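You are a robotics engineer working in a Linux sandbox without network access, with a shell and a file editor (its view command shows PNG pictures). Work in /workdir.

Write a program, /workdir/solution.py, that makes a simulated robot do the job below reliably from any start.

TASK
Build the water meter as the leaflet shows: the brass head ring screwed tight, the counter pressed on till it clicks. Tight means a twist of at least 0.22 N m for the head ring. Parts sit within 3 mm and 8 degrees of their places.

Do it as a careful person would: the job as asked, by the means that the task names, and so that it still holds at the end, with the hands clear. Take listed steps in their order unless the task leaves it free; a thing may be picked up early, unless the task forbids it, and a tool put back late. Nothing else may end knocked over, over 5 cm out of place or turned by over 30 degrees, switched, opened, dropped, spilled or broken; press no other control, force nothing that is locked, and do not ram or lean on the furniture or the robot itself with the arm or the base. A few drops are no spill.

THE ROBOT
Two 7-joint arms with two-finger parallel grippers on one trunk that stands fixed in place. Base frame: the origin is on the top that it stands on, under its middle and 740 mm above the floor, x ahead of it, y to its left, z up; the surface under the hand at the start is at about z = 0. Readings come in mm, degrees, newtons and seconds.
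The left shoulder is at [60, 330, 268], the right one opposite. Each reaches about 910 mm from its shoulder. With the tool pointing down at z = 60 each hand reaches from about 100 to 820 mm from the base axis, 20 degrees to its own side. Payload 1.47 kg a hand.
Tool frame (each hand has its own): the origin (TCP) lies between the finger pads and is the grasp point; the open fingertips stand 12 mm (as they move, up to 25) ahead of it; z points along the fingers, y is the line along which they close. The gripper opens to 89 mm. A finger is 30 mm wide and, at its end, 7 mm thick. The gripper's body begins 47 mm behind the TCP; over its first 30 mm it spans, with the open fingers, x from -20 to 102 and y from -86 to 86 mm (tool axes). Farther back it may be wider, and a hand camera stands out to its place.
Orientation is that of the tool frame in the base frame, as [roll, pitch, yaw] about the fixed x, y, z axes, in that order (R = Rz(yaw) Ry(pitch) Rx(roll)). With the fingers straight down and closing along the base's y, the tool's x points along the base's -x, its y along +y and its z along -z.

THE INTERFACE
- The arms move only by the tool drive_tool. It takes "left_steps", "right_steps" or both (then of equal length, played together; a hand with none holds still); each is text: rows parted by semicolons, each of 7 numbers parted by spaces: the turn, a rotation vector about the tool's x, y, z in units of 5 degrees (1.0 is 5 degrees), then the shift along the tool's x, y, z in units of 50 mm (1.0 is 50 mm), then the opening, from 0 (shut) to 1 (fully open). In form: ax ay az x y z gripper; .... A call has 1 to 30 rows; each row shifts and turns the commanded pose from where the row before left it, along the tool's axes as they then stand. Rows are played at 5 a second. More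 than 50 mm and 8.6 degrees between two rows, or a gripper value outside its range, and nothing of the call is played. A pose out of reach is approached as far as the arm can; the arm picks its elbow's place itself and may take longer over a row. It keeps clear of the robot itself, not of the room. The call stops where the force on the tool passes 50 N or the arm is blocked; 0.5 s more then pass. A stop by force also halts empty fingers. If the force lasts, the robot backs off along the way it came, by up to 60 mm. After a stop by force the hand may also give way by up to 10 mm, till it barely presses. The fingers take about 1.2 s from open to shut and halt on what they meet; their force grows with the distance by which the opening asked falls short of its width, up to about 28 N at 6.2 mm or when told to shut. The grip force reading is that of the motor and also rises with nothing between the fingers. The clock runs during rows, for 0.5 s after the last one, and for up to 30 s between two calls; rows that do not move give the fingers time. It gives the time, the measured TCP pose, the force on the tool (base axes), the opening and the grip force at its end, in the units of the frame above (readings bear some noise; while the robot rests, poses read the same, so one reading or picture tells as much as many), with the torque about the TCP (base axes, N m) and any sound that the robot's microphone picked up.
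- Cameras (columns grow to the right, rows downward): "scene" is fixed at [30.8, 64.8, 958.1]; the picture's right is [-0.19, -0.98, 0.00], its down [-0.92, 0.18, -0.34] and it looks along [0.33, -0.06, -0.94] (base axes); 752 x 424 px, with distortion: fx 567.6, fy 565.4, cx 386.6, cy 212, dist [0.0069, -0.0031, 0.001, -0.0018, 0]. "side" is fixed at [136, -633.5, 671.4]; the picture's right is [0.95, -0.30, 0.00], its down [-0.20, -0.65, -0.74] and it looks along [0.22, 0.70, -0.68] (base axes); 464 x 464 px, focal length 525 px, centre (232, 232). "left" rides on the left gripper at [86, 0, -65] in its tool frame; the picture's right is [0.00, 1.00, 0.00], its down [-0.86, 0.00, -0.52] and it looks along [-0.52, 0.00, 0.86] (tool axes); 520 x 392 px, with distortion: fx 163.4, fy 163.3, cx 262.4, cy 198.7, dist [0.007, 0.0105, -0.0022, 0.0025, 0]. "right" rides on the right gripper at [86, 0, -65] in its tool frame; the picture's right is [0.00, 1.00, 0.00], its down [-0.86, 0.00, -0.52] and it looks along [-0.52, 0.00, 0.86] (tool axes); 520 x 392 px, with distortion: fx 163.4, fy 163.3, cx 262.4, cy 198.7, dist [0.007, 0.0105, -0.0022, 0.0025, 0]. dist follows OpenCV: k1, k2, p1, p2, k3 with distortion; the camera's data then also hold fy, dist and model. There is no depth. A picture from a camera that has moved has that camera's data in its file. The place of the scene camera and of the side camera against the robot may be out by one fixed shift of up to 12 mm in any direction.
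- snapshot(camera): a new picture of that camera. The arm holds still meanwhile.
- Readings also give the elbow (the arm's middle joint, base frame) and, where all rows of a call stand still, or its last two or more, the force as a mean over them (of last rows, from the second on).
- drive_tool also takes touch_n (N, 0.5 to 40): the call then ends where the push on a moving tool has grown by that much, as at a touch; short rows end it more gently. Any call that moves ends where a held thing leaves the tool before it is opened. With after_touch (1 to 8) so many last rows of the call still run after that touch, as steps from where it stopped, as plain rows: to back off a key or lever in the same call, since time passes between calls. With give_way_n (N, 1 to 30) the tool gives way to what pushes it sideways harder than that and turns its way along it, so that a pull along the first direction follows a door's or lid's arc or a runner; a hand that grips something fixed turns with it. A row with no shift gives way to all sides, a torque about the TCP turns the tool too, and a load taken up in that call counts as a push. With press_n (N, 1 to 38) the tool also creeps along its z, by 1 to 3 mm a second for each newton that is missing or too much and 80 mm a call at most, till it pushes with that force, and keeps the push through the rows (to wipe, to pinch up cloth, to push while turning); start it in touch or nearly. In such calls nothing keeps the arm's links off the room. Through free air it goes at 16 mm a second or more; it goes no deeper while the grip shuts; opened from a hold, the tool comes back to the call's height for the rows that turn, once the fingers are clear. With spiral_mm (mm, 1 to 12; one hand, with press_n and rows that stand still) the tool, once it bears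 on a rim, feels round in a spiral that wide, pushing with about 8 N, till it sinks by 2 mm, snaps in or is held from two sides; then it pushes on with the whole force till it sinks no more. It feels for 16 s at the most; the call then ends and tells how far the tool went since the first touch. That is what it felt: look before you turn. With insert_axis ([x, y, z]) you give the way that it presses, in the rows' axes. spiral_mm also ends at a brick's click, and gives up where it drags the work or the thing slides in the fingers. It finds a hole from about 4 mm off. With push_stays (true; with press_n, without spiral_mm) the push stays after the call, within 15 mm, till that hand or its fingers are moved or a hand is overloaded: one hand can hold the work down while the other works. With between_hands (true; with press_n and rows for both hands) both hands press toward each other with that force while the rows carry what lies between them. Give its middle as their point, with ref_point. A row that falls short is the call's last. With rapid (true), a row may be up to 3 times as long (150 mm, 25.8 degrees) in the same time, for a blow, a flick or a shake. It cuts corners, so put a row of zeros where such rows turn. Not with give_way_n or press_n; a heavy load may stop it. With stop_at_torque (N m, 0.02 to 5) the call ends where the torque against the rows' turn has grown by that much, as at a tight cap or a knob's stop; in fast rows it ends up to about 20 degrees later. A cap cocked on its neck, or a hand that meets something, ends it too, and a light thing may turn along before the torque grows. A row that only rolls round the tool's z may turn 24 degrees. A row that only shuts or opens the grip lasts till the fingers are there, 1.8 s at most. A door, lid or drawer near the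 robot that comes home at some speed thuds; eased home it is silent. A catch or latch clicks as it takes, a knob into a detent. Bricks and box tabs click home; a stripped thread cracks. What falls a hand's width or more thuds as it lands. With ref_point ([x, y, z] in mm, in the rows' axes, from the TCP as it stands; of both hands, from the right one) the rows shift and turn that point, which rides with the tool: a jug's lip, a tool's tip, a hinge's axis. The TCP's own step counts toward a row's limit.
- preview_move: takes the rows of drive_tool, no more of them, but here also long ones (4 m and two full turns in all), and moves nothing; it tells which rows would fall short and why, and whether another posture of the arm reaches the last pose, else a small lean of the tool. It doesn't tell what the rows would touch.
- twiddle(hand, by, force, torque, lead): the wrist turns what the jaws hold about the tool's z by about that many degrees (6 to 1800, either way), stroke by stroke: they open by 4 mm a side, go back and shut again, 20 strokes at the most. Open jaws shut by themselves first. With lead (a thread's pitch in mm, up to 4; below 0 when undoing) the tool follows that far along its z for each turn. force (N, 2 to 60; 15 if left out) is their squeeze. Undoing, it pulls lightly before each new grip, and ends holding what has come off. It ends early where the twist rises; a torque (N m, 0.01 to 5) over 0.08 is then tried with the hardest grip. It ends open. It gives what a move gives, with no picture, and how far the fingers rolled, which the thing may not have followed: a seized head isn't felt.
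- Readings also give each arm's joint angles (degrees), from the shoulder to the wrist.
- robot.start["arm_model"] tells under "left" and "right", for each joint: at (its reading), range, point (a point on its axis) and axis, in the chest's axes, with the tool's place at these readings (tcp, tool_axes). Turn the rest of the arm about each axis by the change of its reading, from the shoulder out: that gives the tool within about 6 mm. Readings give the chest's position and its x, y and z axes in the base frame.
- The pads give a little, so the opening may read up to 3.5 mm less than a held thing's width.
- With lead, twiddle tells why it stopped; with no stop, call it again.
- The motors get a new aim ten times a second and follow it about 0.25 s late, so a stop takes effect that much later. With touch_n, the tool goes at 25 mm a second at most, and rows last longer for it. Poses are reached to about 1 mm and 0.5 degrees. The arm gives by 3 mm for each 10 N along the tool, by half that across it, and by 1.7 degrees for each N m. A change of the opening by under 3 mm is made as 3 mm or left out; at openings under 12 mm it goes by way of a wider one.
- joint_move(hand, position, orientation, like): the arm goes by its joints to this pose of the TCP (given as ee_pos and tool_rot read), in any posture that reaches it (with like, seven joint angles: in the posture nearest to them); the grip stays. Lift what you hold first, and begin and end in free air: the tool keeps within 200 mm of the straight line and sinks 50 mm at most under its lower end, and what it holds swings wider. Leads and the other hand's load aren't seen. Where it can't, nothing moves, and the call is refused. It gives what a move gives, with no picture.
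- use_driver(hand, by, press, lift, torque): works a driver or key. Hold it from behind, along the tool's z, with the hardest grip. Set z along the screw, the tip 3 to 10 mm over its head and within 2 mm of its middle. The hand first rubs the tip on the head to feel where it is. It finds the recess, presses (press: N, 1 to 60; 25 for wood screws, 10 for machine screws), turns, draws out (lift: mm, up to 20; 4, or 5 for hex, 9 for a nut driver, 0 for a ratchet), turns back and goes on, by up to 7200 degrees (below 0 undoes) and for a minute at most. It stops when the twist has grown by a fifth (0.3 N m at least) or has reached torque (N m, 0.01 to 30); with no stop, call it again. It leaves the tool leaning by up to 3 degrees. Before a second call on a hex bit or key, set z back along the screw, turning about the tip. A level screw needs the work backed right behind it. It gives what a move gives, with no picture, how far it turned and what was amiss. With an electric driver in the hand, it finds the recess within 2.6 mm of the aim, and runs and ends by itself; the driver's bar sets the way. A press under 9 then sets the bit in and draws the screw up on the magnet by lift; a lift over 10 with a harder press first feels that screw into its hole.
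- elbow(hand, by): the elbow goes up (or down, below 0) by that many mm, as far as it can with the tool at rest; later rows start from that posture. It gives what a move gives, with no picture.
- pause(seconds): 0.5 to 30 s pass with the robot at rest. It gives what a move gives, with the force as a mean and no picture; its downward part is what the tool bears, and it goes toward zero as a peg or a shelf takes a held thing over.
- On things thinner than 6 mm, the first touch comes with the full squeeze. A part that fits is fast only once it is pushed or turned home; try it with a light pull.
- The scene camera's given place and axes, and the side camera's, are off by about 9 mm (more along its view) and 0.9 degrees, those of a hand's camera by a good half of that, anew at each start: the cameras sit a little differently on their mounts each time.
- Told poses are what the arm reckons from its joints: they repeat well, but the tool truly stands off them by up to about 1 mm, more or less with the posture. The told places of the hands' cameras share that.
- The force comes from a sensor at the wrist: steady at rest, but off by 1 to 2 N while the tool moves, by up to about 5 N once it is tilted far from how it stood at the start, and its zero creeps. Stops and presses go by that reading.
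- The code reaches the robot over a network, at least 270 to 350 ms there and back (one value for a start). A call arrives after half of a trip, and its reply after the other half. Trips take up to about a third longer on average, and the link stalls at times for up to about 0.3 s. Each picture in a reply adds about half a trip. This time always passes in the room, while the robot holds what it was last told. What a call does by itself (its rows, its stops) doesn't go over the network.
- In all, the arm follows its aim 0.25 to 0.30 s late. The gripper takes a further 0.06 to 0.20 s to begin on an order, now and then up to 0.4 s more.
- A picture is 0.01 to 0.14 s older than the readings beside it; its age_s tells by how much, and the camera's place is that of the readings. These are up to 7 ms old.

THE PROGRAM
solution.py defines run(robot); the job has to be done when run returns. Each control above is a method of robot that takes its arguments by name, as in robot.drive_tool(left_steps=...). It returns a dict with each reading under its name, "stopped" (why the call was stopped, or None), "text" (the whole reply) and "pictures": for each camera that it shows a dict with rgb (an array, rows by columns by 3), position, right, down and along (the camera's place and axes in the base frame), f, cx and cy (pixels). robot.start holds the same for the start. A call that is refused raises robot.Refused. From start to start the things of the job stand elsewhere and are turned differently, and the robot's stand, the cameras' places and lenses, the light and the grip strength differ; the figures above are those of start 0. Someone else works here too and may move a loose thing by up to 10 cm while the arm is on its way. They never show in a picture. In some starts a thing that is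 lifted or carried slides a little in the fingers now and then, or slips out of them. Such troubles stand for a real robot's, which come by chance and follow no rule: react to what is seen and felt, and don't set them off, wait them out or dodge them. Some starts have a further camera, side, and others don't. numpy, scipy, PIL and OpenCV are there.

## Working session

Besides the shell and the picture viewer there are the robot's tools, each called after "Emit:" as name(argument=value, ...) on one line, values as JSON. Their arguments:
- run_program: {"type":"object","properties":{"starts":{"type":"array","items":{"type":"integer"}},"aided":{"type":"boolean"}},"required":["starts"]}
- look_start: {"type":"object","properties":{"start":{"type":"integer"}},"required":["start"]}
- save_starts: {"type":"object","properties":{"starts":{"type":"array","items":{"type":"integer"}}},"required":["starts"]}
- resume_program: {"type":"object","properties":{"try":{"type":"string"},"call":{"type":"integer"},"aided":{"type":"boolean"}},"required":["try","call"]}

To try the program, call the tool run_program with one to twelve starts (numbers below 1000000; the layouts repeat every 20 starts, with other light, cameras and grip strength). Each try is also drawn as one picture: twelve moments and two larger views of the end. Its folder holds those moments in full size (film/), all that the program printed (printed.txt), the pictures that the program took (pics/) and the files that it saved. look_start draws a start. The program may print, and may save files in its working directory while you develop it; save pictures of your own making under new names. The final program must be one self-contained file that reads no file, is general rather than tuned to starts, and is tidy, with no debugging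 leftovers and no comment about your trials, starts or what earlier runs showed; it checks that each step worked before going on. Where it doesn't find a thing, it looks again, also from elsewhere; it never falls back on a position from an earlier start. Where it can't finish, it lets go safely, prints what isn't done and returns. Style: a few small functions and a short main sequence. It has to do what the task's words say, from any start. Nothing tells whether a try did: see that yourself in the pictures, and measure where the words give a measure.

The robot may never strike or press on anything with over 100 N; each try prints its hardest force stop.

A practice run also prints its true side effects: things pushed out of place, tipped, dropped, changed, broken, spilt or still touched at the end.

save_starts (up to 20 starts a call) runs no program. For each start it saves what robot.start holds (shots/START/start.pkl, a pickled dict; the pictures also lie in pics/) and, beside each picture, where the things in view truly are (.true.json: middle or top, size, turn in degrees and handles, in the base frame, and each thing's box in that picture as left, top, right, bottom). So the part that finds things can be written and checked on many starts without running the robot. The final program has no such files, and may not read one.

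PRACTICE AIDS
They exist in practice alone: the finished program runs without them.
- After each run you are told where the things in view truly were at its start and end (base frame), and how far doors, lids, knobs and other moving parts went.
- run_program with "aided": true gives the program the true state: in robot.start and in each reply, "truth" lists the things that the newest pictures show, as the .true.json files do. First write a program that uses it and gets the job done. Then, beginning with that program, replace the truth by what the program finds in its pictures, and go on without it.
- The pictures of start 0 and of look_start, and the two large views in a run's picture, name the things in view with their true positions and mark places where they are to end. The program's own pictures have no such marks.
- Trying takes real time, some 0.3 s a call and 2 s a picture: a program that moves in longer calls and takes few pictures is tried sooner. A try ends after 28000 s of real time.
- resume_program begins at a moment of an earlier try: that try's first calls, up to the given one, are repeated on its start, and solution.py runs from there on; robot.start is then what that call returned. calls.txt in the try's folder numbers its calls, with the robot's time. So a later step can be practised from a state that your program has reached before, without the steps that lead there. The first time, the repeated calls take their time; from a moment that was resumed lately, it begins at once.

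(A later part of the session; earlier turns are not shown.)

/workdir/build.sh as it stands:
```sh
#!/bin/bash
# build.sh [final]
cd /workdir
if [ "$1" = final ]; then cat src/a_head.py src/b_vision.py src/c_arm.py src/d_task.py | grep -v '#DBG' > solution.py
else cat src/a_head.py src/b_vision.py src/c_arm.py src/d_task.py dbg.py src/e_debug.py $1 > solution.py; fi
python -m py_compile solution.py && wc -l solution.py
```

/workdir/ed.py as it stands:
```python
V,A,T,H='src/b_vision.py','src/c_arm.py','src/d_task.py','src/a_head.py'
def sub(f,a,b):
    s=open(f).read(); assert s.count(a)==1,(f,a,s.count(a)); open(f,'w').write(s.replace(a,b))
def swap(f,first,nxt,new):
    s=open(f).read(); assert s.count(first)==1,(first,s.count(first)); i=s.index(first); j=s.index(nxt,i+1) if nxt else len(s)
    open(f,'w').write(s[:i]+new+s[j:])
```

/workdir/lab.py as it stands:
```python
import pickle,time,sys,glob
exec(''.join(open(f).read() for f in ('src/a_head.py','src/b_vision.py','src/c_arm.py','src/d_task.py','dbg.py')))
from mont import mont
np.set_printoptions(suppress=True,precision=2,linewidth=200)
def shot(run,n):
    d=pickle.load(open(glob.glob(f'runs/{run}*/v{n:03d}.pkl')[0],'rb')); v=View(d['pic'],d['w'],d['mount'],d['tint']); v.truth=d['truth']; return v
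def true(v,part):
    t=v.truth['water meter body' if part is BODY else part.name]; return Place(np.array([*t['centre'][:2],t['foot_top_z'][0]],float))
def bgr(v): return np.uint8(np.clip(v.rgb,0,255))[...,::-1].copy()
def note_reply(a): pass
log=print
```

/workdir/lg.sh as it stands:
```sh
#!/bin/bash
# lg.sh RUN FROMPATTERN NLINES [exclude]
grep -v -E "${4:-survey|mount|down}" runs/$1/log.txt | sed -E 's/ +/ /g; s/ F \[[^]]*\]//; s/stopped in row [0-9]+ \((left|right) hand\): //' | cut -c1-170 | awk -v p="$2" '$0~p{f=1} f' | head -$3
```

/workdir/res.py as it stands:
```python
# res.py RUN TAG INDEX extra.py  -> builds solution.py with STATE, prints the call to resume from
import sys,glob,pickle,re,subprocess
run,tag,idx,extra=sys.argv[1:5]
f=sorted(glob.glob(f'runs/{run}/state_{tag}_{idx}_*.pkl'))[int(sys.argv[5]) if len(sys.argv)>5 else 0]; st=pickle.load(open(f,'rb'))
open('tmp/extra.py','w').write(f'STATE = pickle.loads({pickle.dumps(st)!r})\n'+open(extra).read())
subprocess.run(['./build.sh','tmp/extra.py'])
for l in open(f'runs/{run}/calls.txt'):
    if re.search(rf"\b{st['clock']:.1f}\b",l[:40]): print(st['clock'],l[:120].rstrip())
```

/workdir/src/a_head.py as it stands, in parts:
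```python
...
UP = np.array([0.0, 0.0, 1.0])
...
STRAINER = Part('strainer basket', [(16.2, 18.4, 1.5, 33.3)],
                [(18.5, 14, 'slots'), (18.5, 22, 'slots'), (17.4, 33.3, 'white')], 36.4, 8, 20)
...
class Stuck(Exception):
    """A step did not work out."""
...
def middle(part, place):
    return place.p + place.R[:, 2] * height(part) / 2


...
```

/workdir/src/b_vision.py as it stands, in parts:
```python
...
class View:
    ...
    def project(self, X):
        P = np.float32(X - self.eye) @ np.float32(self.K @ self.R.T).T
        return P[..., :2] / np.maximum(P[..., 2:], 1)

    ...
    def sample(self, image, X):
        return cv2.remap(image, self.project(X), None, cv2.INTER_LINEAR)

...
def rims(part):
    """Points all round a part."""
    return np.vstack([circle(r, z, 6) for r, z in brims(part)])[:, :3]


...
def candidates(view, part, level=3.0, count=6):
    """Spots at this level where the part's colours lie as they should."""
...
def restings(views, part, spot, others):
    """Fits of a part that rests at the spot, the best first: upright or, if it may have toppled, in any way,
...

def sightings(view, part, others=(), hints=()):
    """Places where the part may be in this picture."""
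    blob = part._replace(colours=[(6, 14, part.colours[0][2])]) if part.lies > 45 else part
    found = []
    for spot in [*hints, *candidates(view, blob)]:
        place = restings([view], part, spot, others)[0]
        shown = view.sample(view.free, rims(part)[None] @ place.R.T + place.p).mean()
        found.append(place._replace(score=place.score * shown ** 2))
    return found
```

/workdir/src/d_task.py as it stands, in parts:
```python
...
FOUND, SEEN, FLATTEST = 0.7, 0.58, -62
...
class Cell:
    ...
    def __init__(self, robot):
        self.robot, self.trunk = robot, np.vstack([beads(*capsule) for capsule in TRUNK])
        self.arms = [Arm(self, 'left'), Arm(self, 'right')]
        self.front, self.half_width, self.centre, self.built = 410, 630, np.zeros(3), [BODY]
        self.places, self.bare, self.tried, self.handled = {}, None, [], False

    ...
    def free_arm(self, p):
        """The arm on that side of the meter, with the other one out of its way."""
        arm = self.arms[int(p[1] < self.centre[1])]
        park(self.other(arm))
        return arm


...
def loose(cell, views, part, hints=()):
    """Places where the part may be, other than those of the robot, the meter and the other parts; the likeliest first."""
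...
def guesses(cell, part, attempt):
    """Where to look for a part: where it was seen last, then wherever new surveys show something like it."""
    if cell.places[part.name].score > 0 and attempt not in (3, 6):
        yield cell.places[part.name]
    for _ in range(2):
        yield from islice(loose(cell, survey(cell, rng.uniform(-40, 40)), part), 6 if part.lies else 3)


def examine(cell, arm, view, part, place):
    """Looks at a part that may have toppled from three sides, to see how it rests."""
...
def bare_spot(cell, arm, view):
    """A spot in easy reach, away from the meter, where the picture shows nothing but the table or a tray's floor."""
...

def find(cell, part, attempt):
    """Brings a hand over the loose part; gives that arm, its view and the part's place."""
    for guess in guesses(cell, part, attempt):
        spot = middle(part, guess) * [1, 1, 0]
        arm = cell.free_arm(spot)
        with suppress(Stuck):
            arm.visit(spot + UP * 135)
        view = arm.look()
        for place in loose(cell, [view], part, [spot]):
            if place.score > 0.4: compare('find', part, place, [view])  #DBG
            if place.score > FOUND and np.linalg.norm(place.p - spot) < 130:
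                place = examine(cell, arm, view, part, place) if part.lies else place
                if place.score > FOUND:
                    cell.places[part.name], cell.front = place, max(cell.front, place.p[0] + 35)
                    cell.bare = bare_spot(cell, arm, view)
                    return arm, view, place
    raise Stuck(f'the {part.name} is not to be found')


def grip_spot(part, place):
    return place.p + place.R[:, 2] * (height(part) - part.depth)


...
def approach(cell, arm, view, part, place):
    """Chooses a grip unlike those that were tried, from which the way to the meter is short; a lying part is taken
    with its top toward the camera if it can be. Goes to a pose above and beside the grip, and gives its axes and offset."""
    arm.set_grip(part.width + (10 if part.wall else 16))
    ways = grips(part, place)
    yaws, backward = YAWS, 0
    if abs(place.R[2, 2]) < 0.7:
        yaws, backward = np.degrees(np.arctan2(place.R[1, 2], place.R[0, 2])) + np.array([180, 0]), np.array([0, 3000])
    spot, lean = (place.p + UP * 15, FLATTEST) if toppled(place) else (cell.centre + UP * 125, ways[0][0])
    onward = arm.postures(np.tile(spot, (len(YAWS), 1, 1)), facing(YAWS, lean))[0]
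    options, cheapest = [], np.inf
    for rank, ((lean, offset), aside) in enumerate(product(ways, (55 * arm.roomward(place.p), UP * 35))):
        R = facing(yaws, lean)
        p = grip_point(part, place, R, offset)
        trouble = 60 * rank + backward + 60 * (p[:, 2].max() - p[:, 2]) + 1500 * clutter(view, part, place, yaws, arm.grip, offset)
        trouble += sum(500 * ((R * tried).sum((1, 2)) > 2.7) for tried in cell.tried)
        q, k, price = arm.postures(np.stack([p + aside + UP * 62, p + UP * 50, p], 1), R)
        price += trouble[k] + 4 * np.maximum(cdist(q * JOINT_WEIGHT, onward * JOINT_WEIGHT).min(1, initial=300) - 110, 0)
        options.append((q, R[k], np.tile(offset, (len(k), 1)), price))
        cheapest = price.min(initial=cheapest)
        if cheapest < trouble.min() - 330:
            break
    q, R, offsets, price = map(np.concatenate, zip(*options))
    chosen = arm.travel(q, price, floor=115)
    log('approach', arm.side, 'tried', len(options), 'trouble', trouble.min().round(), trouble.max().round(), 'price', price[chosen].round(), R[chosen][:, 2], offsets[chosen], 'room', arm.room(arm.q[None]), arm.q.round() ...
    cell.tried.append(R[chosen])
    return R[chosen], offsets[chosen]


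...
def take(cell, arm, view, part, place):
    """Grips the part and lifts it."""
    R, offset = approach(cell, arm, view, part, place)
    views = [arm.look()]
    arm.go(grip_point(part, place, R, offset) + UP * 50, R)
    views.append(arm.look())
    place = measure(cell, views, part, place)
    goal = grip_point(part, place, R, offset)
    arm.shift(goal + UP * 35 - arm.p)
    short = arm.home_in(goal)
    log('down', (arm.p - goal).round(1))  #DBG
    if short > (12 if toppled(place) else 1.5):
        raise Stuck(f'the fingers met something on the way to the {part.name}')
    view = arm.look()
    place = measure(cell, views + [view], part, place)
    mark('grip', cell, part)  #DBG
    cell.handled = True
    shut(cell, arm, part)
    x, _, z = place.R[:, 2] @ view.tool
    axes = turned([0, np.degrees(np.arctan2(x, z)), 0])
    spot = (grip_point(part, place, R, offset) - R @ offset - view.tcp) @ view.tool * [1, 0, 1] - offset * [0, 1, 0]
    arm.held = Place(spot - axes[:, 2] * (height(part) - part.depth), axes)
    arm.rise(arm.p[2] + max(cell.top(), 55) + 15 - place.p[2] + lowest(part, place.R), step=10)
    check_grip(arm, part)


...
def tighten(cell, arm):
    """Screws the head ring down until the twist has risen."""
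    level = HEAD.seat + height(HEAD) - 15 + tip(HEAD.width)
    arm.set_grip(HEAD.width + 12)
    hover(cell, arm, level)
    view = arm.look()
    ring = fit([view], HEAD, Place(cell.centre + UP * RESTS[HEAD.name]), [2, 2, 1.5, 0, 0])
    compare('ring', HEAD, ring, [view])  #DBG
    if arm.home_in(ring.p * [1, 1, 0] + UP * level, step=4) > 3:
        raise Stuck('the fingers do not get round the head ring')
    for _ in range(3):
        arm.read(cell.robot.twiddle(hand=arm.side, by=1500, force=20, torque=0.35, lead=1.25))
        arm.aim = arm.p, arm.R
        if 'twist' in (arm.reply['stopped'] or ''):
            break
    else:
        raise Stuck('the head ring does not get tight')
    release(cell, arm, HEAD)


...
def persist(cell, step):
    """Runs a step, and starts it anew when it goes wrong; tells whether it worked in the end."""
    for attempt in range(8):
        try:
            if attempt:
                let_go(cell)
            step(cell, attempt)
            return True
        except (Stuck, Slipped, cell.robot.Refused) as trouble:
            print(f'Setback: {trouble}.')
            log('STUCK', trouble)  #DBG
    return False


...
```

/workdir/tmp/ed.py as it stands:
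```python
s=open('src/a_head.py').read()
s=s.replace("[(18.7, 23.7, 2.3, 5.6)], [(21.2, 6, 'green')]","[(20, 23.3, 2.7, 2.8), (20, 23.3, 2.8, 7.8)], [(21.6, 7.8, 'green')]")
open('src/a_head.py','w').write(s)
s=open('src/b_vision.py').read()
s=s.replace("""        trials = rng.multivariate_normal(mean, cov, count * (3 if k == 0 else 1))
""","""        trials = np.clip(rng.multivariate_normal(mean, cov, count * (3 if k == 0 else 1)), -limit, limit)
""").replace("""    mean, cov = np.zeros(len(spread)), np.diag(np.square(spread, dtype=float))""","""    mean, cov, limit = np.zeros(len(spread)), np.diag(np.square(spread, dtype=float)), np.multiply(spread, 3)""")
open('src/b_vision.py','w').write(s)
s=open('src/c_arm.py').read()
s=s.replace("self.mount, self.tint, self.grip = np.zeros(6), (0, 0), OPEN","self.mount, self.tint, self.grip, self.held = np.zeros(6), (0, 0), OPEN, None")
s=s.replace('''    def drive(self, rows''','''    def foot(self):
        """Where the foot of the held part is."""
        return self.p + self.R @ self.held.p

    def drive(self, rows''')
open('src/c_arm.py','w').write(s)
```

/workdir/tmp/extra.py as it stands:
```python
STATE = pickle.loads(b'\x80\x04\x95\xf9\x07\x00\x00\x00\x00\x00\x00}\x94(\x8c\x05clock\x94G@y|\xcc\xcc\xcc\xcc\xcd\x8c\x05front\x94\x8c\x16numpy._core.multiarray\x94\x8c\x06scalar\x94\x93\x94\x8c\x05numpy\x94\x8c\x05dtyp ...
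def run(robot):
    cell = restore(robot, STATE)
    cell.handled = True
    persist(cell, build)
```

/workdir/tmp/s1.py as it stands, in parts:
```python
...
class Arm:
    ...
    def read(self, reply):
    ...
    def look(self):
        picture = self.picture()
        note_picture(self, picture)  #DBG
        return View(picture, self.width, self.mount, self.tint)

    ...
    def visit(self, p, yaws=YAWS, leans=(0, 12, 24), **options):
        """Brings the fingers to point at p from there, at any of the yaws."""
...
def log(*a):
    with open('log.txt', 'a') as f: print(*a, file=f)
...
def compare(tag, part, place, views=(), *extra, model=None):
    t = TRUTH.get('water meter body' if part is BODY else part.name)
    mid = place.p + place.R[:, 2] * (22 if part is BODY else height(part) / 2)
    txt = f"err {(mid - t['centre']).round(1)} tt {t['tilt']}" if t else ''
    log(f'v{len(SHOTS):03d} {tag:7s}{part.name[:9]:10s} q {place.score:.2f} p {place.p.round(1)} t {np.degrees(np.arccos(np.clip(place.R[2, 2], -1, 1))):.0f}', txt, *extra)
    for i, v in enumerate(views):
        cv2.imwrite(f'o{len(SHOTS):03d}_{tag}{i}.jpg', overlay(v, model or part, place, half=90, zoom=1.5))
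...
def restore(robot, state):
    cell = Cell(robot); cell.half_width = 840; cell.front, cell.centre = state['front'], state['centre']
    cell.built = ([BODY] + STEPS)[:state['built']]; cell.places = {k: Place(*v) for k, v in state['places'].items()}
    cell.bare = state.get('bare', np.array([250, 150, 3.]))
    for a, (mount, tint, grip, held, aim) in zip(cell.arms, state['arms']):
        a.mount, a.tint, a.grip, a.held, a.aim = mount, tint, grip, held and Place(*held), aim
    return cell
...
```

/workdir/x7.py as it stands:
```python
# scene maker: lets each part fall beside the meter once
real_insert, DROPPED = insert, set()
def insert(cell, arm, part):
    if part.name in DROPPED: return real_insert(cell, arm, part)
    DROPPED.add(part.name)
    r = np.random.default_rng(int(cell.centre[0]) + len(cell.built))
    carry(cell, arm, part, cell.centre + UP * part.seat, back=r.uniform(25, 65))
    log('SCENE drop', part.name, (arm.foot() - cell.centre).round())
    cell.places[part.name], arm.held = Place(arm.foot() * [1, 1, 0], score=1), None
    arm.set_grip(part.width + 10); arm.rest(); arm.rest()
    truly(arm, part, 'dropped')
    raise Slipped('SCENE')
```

```bash
cd /workdir; cat > e1.py <<'E'
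from ed import *
swap(V,"def sightings",None,'''def sightings(view, part, others=(), hints=()):
    """Places where the part may be in this picture; one that lies on its side is a mere blob of its colour."""
    spots, found = [*hints, *candidates(view, part, count=3 if part.lies else 6)], []
    if part.lies > 45:
        spots += candidates(view, part._replace(colours=[(6, 14, part.colours[0][2])]))
    for k, spot in enumerate(spots):
        if all(np.linalg.norm(spot - earlier) > 6 for earlier in spots[len(hints):k]):
            place = restings([view], part, spot, others)[0]
            shown = view.sample(view.free, rims(part)[None] @ place.R.T + place.p).mean()
            found.append(place._replace(score=place.score * shown ** 2))
    return found
''')
swap(T,"def find(cell","def grip_spot",'''def find(cell, part, attempt):
    """Brings a hand over the loose part; gives that arm, its view and the part's place.
    The white basket needs a better fit than the others, since the leaflet's print resembles it."""
    enough = 0.95 if part.name == STRAINER.name else FOUND
    for guess in guesses(cell, part, attempt):
        spot = middle(part, guess) * [1, 1, 0]
        arm = cell.free_arm(spot)
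        with suppress(Stuck):
            arm.visit(spot + UP * 135)
        view = arm.look()
        for place in loose(cell, [view], part, [spot]):
            if place.score > 0.4: compare('find', part, place, [view])  #DBG
            if place.score > enough and np.linalg.norm(place.p - spot) < 130:
                place = examine(cell, arm, view, part, place) if part.lies else place
                if place.score > enough:
                    cell.places[part.name], cell.bare = place, bare_spot(cell, arm, view)
                    cell.front = max(cell.front, (place.p[0] + 35) * (place.score > 1))
                    return arm, view, place
    raise Stuck(f'the {part.name} is not to be found')


''')
sub(T,"sum(500 * ((R * tried).sum((1, 2)) > 2.7) for tried in cell.tried)","sum(500 * (np.abs(R[:, :, 1] @ tried[:, 1]) > 0.87) for tried in cell.tried)")
sub(T,"attempt not in (3, 6)","attempt % 4 < 3")
sub(T,"for attempt in range(8):","for attempt in range(12):")
sub(T,"short > (12 if","short > (14 if")
E
python e1.py; cat > x1.py <<'E'
def run(robot):
    cell = restore(robot, STATE)
    cell.handled = True
    persist(cell, build)
E
python res.py 079_start1 build 0 x1.py 2; ls runs/079_start1/state_build_0*
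```

```text
1292 solution.py
339.7 166 339.7 s drive_tool
runs/079_start1/state_build_0_109.pkl
runs/079_start1/state_build_0_192.pkl
runs/079_start1/state_build_0_340.pkl
runs/079_start1/state_build_0_49.pkl
runs/079_start1/state_build_0_718.pkl
runs/079_start1/state_build_0_848.pkl
```

```bash
cd /workdir; python res.py 079_start1 build 0 x1.py 1
```

```text
1292 solution.py
192.4 104 192.4 s pause
```

Emit:
resume_program(try="079_start1", call=104, aided=true)

```text
start 1: the program ran to its end; ended at 468 s after 147 calls; force stops 0; side effects: none; picture: runs/080_start1/film.png
truly, at the start (base frame, mm): water meter body middle [256.0, 232.0, 22.0], turned 167.0 degrees; strainer basket middle [62.0, 460.0, 17.0], turned -57.0 degrees; measuring chamber middle [290.0, 374.0, 26.0], turned -134.0 degrees; impeller middle [182.0, 406.0, 29.0], turned 47.0 degrees; chamber cover middle [411.0, 353.0, 13.0], turned 132.0 degrees; sealing ring middle [220.0, 9.0, 9.0], turned 20.0 degrees; head ring middle [299.0, -141.0, 22.0], turned 161.0 degrees; counter middle [377.0, -123.0, 17.0], turned 27.0 degrees; water meter leaflet middle [562.0, 254.0, 133.0], turned -93.0 degrees; meter head tray middle [289.0, -55.0, 6.0], turned -81.0 degrees; meter insert tray middle [270.0, 470.0, 6.0], turned -90.0 degrees
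truly, at the end (base frame, mm): water meter body middle [256.0, 232.0, 22.0], turned 167.0 degrees; strainer basket middle [256.0, 232.0, 37.0], turned -47.0 degrees; measuring chamber middle [290.0, 374.0, 26.0], turned -134.0 degrees; impeller middle [182.0, 406.0, 29.0], turned 47.0 degrees; chamber cover middle [411.0, 353.0, 13.0], turned 132.0 degrees; sealing ring middle [220.0, 9.0, 9.0], turned 20.0 degrees; head ring middle [299.0, -141.0, 22.0], turned 161.0 degrees; counter middle [377.0, -123.0, 17.0], turned 27.0 degrees; meter insert tray middle [270.0, 470.0, 6.0], turned -90.0 degrees; water meter leaflet middle [562.0, 254.0, 133.0], turned -93.0 degrees; meter head tray middle [289.0, -55.0, 6.0], turned -81.0 degrees
```

```bash
cd /workdir; ./lg.sh 080_start1 "build" 30 "mount|mark"; grep -H -E "seated +sealing|caught|true level|true pushed" runs/079_start[123]/log.txt | sed -E 's/ +/ /g; s/runs\/079_//; s/\/log.txt//; s/ tcp.*//' | awk '!/tt (90|1[0-9][0-9])/' | cut -c1-130 | head -50
```

```text
start1:v129 seated sealing r q 0.06 p [254.7 232.3 42.3] t 0 err [-17.3 64.3 29.2] tt 37
start1:v129 caught sealing r q 0.10 p [256.4 228.9 59.9] t 36 err [-13.4 61.4 46. ] tt 37
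start1:v136 seated sealing r q 0.07 p [255.1 232.5 43.2] t 0 err [-16.9 64.5 30.1] tt 36
start1:v136 caught sealing r q 0.10 p [256.9 228.9 59.7] t 37 err [-12.8 61.4 45.8] tt 36
start1:v145 seated sealing r q 1.04 p [258.6 230.4 48.2] t 0 err [-0.4 -0.6 -0.9] tt 13
start1:v145 caught sealing r q 0.47 p [257.3 230.4 57.4] t 23 err [-0.3 -0.2 8. ] tt 13
start1:v152 seated sealing r q 1.15 p [258. 230.7 47.3] t 0 err [-1. -0.3 -1.8] tt 13
start1:v152 caught sealing r q 0.52 p [256.6 234.1 57.3] t 25 err [-0.8 3. 7.8] tt 13
```

```bash
cd /workdir; ./lg.sh 080_start1 "build" 30 "mount|down"
```

```text
== mark build strainer basket 192.4
v001 find strainer q 1.63 p [242.8 314. 0.8] t 4 err [-0.2 -0.1 0.5] tt 180
 open -0.04391347776322413 0.0
v004 rests strainer q 1.76 p [242.9 312.2 33.8] t 179 err [-0.1 -0.4 0.1] tt 180 4 [-0. 0.02 -1. ]
approach left tried 3 trouble 933.0 1865.0 price 602.0 [-0.21 0.37 -0.91] [ -0. -0. -18.17] room [98.63] [ 41. -18. -10. 158. -16. 63. -18.] 71.0
v006 level strainer q 2.06 p [242.7 313. 34.6] t 179 err [-0.3 0.4 1. ] tt 180 [1.95 2.16] 1.0
 * 247.8 left [247.4 306.8 40.6] w 52.8 "touch
 * 250.3 left [247.3 306.9 40.6] w 52.8 "touch
v007 level strainer q 1.85 p [243. 312.1 35.1] t 179 err [ 0. -0.5 1.5] tt 180 [1.94 2.1 1.41] 1.0
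== mark grip strainer basket 252.9
 posture [ 10. -10. -13. 1. -13. -1. 11.] 1.0
 posture [ -1. -19. -5. 2. -25. -11. 18.] 1.0
 * 275.7 left [296.8 502.7 32.6] w 36.0 "touch
 * 278.3 left [296.9 502.3 32.4] w 36.0 "touch
 true release ([319.0, 490.0, 24.0], [1.0, 46.0], 93) tcp [296.9 502.4 32.4] w 36.0 28.1
v008 find strainer q 1.65 p [302.4 498.1 26.4] t 92 err [-1.8 -0.5 2.9] tt 90
 open 0.013491898843452328 -0.005095999593724755
v011 rests strainer q 1.36 p [304. 499. 25.1] t 90 err [-0.6 -0.4 2.1] tt 90 4 [ 0.87 -0.5 0. ]
approach left tried 1 trouble 453.0 3453.0 price 17.0 [-0.37 0.21 -0.91] [ -0. -0. -14.52] room [70.81] [-18. -8. 8. 148. -17. 60. -29.] 69.0
v013 level strainer q 1.20 p [303.4 499.1 23.7] t 90 err [-1.2 -0.2 0.7] tt 90 [1.21 1.21] 0.99
v014 level strainer q 1.17 p [303.7 498.8 24.1] t 90 err [-0.8 -0.6 1.1] tt 90 [1.21 1.22 1.16] 1.0
== mark grip strainer basket 341.4
 posture [ 15. -0. -17. -0. -12. 1. 9.] 1.0
 posture [ 24. -2. -27. 1. -14. -3. 11.] 0.0
 posture [ 24. 0. -24. 0. -2. -1. 2.] 1.0
 posture [ 14. -0. -14. -0. 2. 1. -2.] 1.0
 * 366.4 left [227.7 490.6 30.5] w 36.0 "touch
 * 369.1 left [227.8 490.2 30.2] w 36.0 "touch
 true release ([232.0, 478.0, 22.0], [5.0, 39.0], 2) tcp [227.8 490.1 30.2] w 36.0 27.1
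v015 find strainer q 1.62 p [232.3 478.7 5.4] t 0 err [0.3 0.6 0. ] tt 0
```

```bash
cd /workdir; grep -h "fingers rolled" runs/0[67]*/log.txt | sed -E "s/ +/ /g; s/.* F \[[^]]*\]//" | sed -E "s/[0-9]+\.[0-9]+/N/g; s/[0-9]+/N/g" | sort | uniq -c | cut -c1-260; python - <<'E'
import glob,re
v=[]
for f in glob.glob('runs/0[5-7]*/log.txt'):
    r=[float(x) for x in re.findall(r"rolled': ([\d.-]+)",open(f).read())]
    if r: v.append((round(sum(r)),len(r),f[5:-8]))
v.sort(); print(len(v),v[:5],v[-5:])
E
grep -h "fingers rolled" runs/076_start119/log.txt; grep -h "twiddle" -A3 runs/076_start119/calls.txt | cut -c1-200
```

```text
     30  'the twist at the wrist rose to the torque asked for', 'fingers rolled': N, 'strokes': N}
     26  {'fingers rolled': N, 'strokes': N}
50 [(1041, 1, '058_start6'), (1048, 1, '076_start116'), (1049, 1, '056_start0'), (1050, 1, '058_start8'), (1050, 1, '061_start23')] [(1132, 2, '059_start18'), (1141, 2, '073_start100'), (1153, 2, '058_start7'), (1248, 2, '056_start1'), (1271, 2, '058_start12')]
   * 614.1 right [326.5 -19.3  75.1] w 69.7 F [-0.1, -0.1, -0.5] {'fingers rolled': 1060.0, 'strokes': 7}
   * 636.8 right [326.4 -19.7  74.8] w 69.7 F [0.1, -0.1, -0.2] 'the twist at the wrist rose to the torque asked for', 'fingers rolled': 30.0, 'strokes': 2}
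318 614.1 s twiddle
319 636.8 s twiddle
320 638.2 s pause
321 638.5 s snapshot
322 640.2 s drive_tool
```

```bash
cd /workdir; cat > e1.py <<'E'
from ed import *
sub(T,'''    """Screws the head ring down until the twist has risen."""''','''    """Screws the head ring down until the twist has risen; within the first two turns that would be a jam."""''')
sub(T,'''        arm.aim = arm.p, arm.R
        if 'twist' in (arm.reply['stopped'] or ''):
''','''        arm.aim, cell.screwed = (arm.p, arm.R), cell.screwed + arm.reply.get('fingers rolled', 0)
        if 'twist' in (arm.reply['stopped'] or '') and cell.screwed > 720:
''')
sub(T,"self.places, self.bare, self.tried, self.handled = {}, None, [], False","self.places, self.bare, self.tried, self.handled, self.screwed = {}, None, [], False, 0")
E
python e1.py; ./build.sh x7.py
```

```text
1299 solution.py
```

Emit:
run_program(starts=[6,10,13,17], aided=true)

```text
start 6: the program ran to its end; ended at 2140 s after 1073 calls; force stops 0; side effects: none; picture: runs/081_start6/film.png
truly, at the start (base frame, mm): water meter body middle [200.0, -50.0, 22.0], turned -172.0 degrees; strainer basket middle [38.0, 195.0, 17.0], turned -140.0 degrees; measuring chamber middle [302.0, 303.0, 26.0], turned 110.0 degrees; impeller middle [231.0, 215.0, 29.0], turned 13.0 degrees; chamber cover middle [337.0, 213.0, 18.0], turned -166.0 degrees; sealing ring middle [34.0, -219.0, 4.0], turned -31.0 degrees; head ring middle [321.0, -209.0, 22.0], turned -88.0 degrees; counter middle [217.0, -174.0, 17.0], turned 136.0 degrees; water meter leaflet middle [572.0, 12.0, 133.0], turned -89.0 degrees; meter insert tray middle [295.0, 206.0, 6.0], turned -83.0 degrees; meter head tray middle [278.0, -260.0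, 6.0], turned -88.0 degrees
truly, at the end (base frame, mm): water meter body middle [200.0, -50.0, 22.0], turned -172.0 degrees; strainer basket middle [200.0, -50.0, 37.0], turned -61.0 degrees; measuring chamber middle [199.0, -50.0, 42.0], turned -5.0 degrees; impeller middle [199.0, -49.0, 50.0], turned -39.0 degrees; chamber cover middle [198.0, -50.0, 70.0], turned -128.0 degrees; sealing ring middle [249.0, -63.0, 30.0], turned -110.0 degrees; head ring middle [321.0, -209.0, 22.0], turned -88.0 degrees; counter middle [217.0, -174.0, 17.0], turned 136.0 degrees; meter head tray middle [278.0, -260.0, 6.0], turned -88.0 degrees; meter insert tray middle [295.0, 206.0, 6.0], turned -83.0 degrees
Setback: SCENE.
Setback: SCENE.
Setback: SCENE.
Setback: SCENE.
Setback: the chamber cover has moved.
Setback: SCENE.
Setback: the fingers met something on the way to the sealing ring.
Setback: the fingers met something on the way to the sealing ring.
Setback: the fingers met something on the way to the sealing ring.
Setback: the fingers met something on the way to the sealing ring.
Setback: the fingers met something on the way to the sealing ring.
Setback: the fingers met something on the way to the sealing ring.
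Setback: the fingers met something on the way to the sealing ring.
Setback: the fingers met something on the way to the sealing ring.
Setback: the fingers met something on the way to the sealing ring.
Setback: the fingers met something on the way to the sealing ring.
Setback: the fingers met something on the way to the sealing ring.
Not done: sealing ring, head ring, counter

start 10: the program ran to its end; ended at 2712 s after 1345 calls; force stops 0; side effects: none; picture: runs/081_start10/film.png
truly, at the start (base frame, mm): water meter body middle [279.0, -126.0, 22.0], turned 33.0 degrees; strainer basket middle [112.0, 89.0, 17.0], turned -54.0 degrees; measuring chamber middle [345.0, 196.0, 26.0], turned -2.0 degrees; impeller middle [266.0, 161.0, 29.0], turned -161.0 degrees; chamber cover middle [430.0, 51.0, 18.0], turned 33.0 degrees; sealing ring middle [162.0, -324.0, 4.0], turned 46.0 degrees; head ring middle [417.0, -473.0, 22.0], turned -58.0 degrees; counter middle [310.0, -351.0, 17.0], turned 67.0 degrees; water meter leaflet middle [592.0, -17.0, 133.0], turned -92.0 degrees; meter insert tray middle [336.0, 146.0, 6.0], turned -85.0 degrees; meter head tray middle [346.0, -391.0, 6.0], turned -84.0 degrees
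truly, at the end (base frame, mm): water meter body middle [279.0, -126.0, 22.0], turned 33.0 degrees; measuring chamber middle [279.0, -127.0, 42.0], turned 130.0 degrees; impeller middle [279.0, -127.0, 50.0], turned -168.0 degrees; chamber cover middle [279.0, -127.0, 70.0], turned -177.0 degrees; sealing ring middle [279.0, -126.0, 48.0], turned -8.0 degrees; head ring middle [279.0, -126.0, 54.0], turned 52.0 degrees; counter middle [279.0, -127.0, 83.0], turned 30.0 degrees; meter head tray middle [346.0, -391.0, 6.0], turned -84.0 degrees; meter insert tray middle [335.0, 151.0, 6.0], turned -87.0 degrees
Setback: SCENE.
Setback: SCENE.
Setback: the measuring chamber slipped out.
Setback: the measuring chamber slipped out.
Setback: SCENE.
Setback: SCENE.
Setback: the chamber cover slipped out.
Setback: SCENE.
Setback: SCENE.
Setback: the head ring has moved.
Setback: SCENE.
The meter is built.

start 13: the program ran to its end; ended at 2941 s after 1407 calls; force stops 0; side effects: none; picture: runs/081_start13/film.png
truly, at the start (base frame, mm): water meter body middle [288.0, -10.0, 22.0], turned -172.0 degrees; strainer basket middle [218.0, 203.0, 22.0], turned 90.0 degrees; measuring chamber middle [239.0, 303.0, 26.0], turned 99.0 degrees; impeller middle [168.0, 189.0, 29.0], turned -26.0 degrees; chamber cover middle [318.0, 132.0, 18.0], turned -139.0 degrees; sealing ring middle [93.0, -230.0, 4.0], turned 150.0 degrees; head ring middle [372.0, -279.0, 22.0], turned 84.0 degrees; counter middle [307.0, -323.0, 17.0], turned -86.0 degrees; meter insert tray middle [259.0, 217.0, 6.0], turned -93.0 degrees; water meter leaflet middle [551.0, -18.0, 133.0], turned -91.0 degrees; meter head tray middle [314.0, -280.0, 6.0], turned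 -86.0 degrees
truly, at the end (base frame, mm): water meter body middle [288.0, -10.0, 22.0], turned -172.0 degrees; strainer basket middle [288.0, -9.0, 36.0], turned 3.0 degrees; measuring chamber middle [288.0, -9.0, 42.0], turned 110.0 degrees; impeller middle [288.0, -9.0, 50.0], turned -59.0 degrees; chamber cover middle [288.0, -10.0, 70.0], turned -166.0 degrees; sealing ring middle [288.0, -9.0, 48.0], turned -3.0 degrees; head ring middle [288.0, -10.0, 54.0], turned -163.0 degrees; counter middle [69.0, -244.0, 21.0], turned 64.0 degrees; meter head tray middle [314.0, -280.0, 6.0], turned -86.0 degrees; meter insert tray middle [259.0, 218.0, 6.0], turned -93.0 degrees
Setback: SCENE.
Setback: the measuring chamber has moved.
Setback: SCENE.
Setback: SCENE.
Setback: SCENE.
Setback: the fingers met something on the way to the chamber cover.
Setback: the fingers met something on the way to the chamber cover.
Setback: SCENE.
Setback: the fingers met something on the way to the sealing ring.
Setback: the fingers met something on the way to the sealing ring.
Setback: SCENE.
Setback: SCENE.
Setback: a place is out of reach.
Setback: a place is out of reach.
Setback: a place is out of reach.
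Setback: a place is out of reach.
Setback: a place is out of reach.
Setback: a place is out of reach.
Setback: a place is out of reach.
Setback: a place is out of reach.
Setback: a place is out of reach.
Setback: a place is out of reach.
Setback: a place is out of reach.
Not done: counter

start 17: the program ran to its end; ended at 2030 s after 1022 calls; force stops 0; side effects: none; picture: runs/081_start17/film.png
truly, at the start (base frame, mm): water meter body middle [368.0, 8.0, 22.0], turned -177.0 degrees; strainer basket middle [251.0, 149.0, 22.0], turned -122.0 degrees; measuring chamber middle [312.0, 249.0, 26.0], turned 87.0 degrees; impeller middle [106.0, 216.0, 24.0], turned -96.0 degrees; chamber cover middle [440.0, 277.0, 15.0], turned -16.0 degrees; sealing ring middle [280.0, -188.0, 9.0], turned -105.0 degrees; head ring middle [370.0, -233.0, 22.0], turned 10.0 degrees; counter middle [291.0, -291.0, 17.0], turned -105.0 degrees; water meter leaflet middle [606.0, -62.0, 133.0], turned -97.0 degrees; meter insert tray middle [320.0, 220.0, 6.0], turned -90.0 degrees; meter head tray middle [312.0, -254.0, 6.0], turned -105.0 degrees
truly, at the end (base frame, mm): water meter body middle [368.0, 8.0, 22.0], turned -177.0 degrees; strainer basket middle [368.0, 8.0, 36.0], turned 107.0 degrees; measuring chamber middle [367.0, 9.0, 42.0], turned 82.0 degrees; impeller middle [368.0, 9.0, 50.0], turned -35.0 degrees; chamber cover middle [368.0, 8.0, 70.0], turned -44.0 degrees; sealing ring middle [367.0, 8.0, 48.0], turned -53.0 degrees; head ring middle [368.0, 8.0, 54.0], turned -18.0 degrees; counter middle [368.0, 8.0, 83.0], turned 31.0 degrees; meter head tray middle [312.0, -254.0, 6.0], turned -105.0 degrees; meter insert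 tray middle [320.0, 220.0, 6.0], turned -90.0 degrees
Setback: SCENE.
Setback: the strainer basket slipped out.
Setback: the measuring chamber slipped out.
Setback: SCENE.
Setback: SCENE.
Setback: the fingers met something on the way to the chamber cover.
Setback: the sealing ring slipped out.
Setback: the sealing ring slipped out.
Setback: SCENE.
Setback: SCENE.
The meter is built.
```

```bash
cd /workdir; ./lg.sh 081_start6 "SCENE drop sealing" 44 "mount|open|seated|caught|mark|find|STUCK"; N=$(grep -A12 "SCENE drop sealing" runs/081_start6/log.txt | grep rests | head -1 | cut -c2-4); N=$((10#$N)); python - <<E
exec(open('lab.py').read())
ims=[]
for n in range($N-3,$N+3):
    v=shot('081_start6',n); c=v.project(np.array([249,-63,30.])).astype(int); h=110
    im=(255*(np.clip(v.rgb,0,255)/255)**.6).astype(np.uint8)[...,::-1]
    ims.append(cv2.resize(cv2.copyMakeBorder(im,h,h,h,h,0)[c[1]:c[1]+2*h,c[0]:c[0]+2*h],None,fx=1.7,fy=1.7,interpolation=cv2.INTER_CUBIC))
cv2.imwrite('tmp/a.png',np.vstack([np.hstack(ims[:3]),np.hstack(ims[3:])]))
E
```

```text
SCENE drop sealing ring [ 55. -10. 98.]
 true dropped ([252.0, -62.0, 30.0], [9.0, 51.0], 35) tcp [257.2 -37.8 129.9] w 14.0 0.1
v084 rests sealing r q 1.17 p [250. -57.9 26.4] t 35 err [-1.3 2. -0.4] tt 35 4 [ 0.18 -0.54 0.82]
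approach right tried 1 trouble 1130.0 3103.0 price 680.0 [-0.4 0.14 -0.91] [ 13.5 21.7 -23.53] room [86.66] [ -43. -27. 73. 140. 44. 76. -158.] 30.0
v086 level sealing r q 1.55 p [250.6 -57.9 26.3] t 35 err [-0.6 1.9 -0.5] tt 35 [1.72 1.35] 1.01
 * 1106.4 right [258. -42.3 69.1] w 14.0 "touch
 * 1109.0 right [258.2 -41.8 69.1] w 14.0 "touch
down [0.5 0. 2.7]
v091 rests sealing r q 1.04 p [249.5 -57.8 26.2] t 35 err [-0.7 2.2 -0.5] tt 34 3 [ 0.2 -0.53 0.82]
approach right tried 1 trouble 1326.0 3919.0 price 876.0 [-0.37 -0.21 -0.91] [ 13.5 21.7 -23.53] room [110.36] [ 125. -13. -79. 136. -5. 71. -158.] 13.0
v093 level sealing r q 1.62 p [249.7 -57.6 26.4] t 35 err [-0.5 2.4 -0.3] tt 34 [1.42 1.4 ] 1.0
 * 1186.5 right [239.4 -45.9 85. ] w 14.0 "touch
 * 1189.2 right [239.9 -45.4 84.9] w 14.0 "touch
 * 1191.9 right [239.5 -45.3 84.3] w 14.0 "touch
down [ 0.4 0.3 15.3]
v099 rests sealing r q 1.12 p [249.4 -58.1 25.8] t 34 err [-0.9 1.8 -1. ] tt 34 4 [ 0.18 -0.54 0.82]
approach right tried 3 trouble 1353.0 4231.0 price 918.0 [-0.21 0.37 -0.91] [ 13.5 -21.7 -23.53] room [95.59] [ 65. -32. -36. 165. 11. 40. -95.] 15.0
v101 level sealing r q 1.55 p [250.5 -57.7 27.8] t 34 err [0.2 2.2 1. ] tt 34 [1.77 1.29] 1.01
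 * 1352.4 right [231.7 -69.1 86.9] w 13.7 "touch
 * 1355.1 right [231.4 -69. 86.8] w 13.7 "touch
down [ 0.2 -0.5 30.4]
v106 rests sealing r q 1.30 p [249.5 -58.1 26.1] t 34 err [-0.8 1.8 -0.7] tt 34 3 [ 0.18 -0.53 0.83]
approach right tried 1 trouble 1395.0 3344.0 price 945.0 [-0.4 0.14 -0.91] [ 13.5 21.7 -23.53] room [125.66] [ 58. -8. -23. 143. 20. 60. -136.] 11.0
v108 level sealing r q 1.55 p [250.4 -57.6 26.4] t 34 err [ 0.1 2.3 -0.3] tt 34 [1.71 1.35] 1.02
 * 1424.1 right [257.2 -40.9 69.9] w 13.7 "touch
 * 1426.8 right [257.2 -40.7 69.8] w 14.0 "touch
down [-0.2 0.8 3.4]
v114 rests sealing r q 1.19 p [249.2 -57.6 26.1] t 33 err [-1.3 2.3 -0.6] tt 34 4 [ 0.12 -0.53 0.84]
approach right tried 1 trouble 1510.0 4442.0 price 1146.0 [-0.21 -0.37 -0.91] [ 13.5 21.7 -23.53] room [94.47] [-24. -14. 74. 138. 8. 71. 162.] 19.0
v116 level sealing r q 1.45 p [249.5 -57.9 25.1] t 33 err [-1. 2.1 -1.6] tt 34 [1.47 1.38] 1.08
 * 1507.2 right [231.8 -53.1 84. ] w 13.7 "touch
 * 1509.9 right [232. -53.4 84. ] w 13.7 "touch
down [ 1.4 0.2 20.1]
v122 rests sealing r q 1.13 p [249.5 -57.9 26.5] t 34 err [-0.7 2. -0.2] tt 34 4 [ 0.21 -0.52 0.83]
approach right tried 4 trouble 1423.0 5010.0 price 1035.0 [-0. 0.42 -0.91] [ 13.5 -21.7 -23.53] room [48.35] [ 29. -37. 13. 172. 48. 37. -86.] 17.0
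v124 level sealing r q 1.53 p [250.2 -58.2 27.1] t 34 err [-0. 1.7 0.3] tt 34 [1.75 1.29] 1.01
 * 1592.9 right [230.7 -59.4 90. ] w 13.7 "touch
 * 1595.9 right [230.5 -59.3 84.5] w 13.7 "touch
 * 1598.5 right [230.7 -59.2 84.5] w 13.7 "touch
down [ 0.9 0.4 22.1]
v130 rests sealing r q 0.93 p [248.8 -58.3 25.8] t 33 err [-1.5 1.7 -0.9] tt 34 4 [ 0.2 -0.5 0.84]
approach right tried 1 trouble 1691.0 4643.0 price 1241.0 [-0.37 -0.21 -0.91] [ 13.5 21.7 -23.53] room [88.27] [-47. -41. 83. 132. 38. 87. 161.] 14.0
v132 level sealing r q 1.59 p [249.7 -58.3 25.9] t 33 err [-0.5 1.8 -0.8] tt 34 [1.42 1.38] 0.97
 * 1744.7 right [239.2 -45.8 84.9] w 13.7 "touch
```

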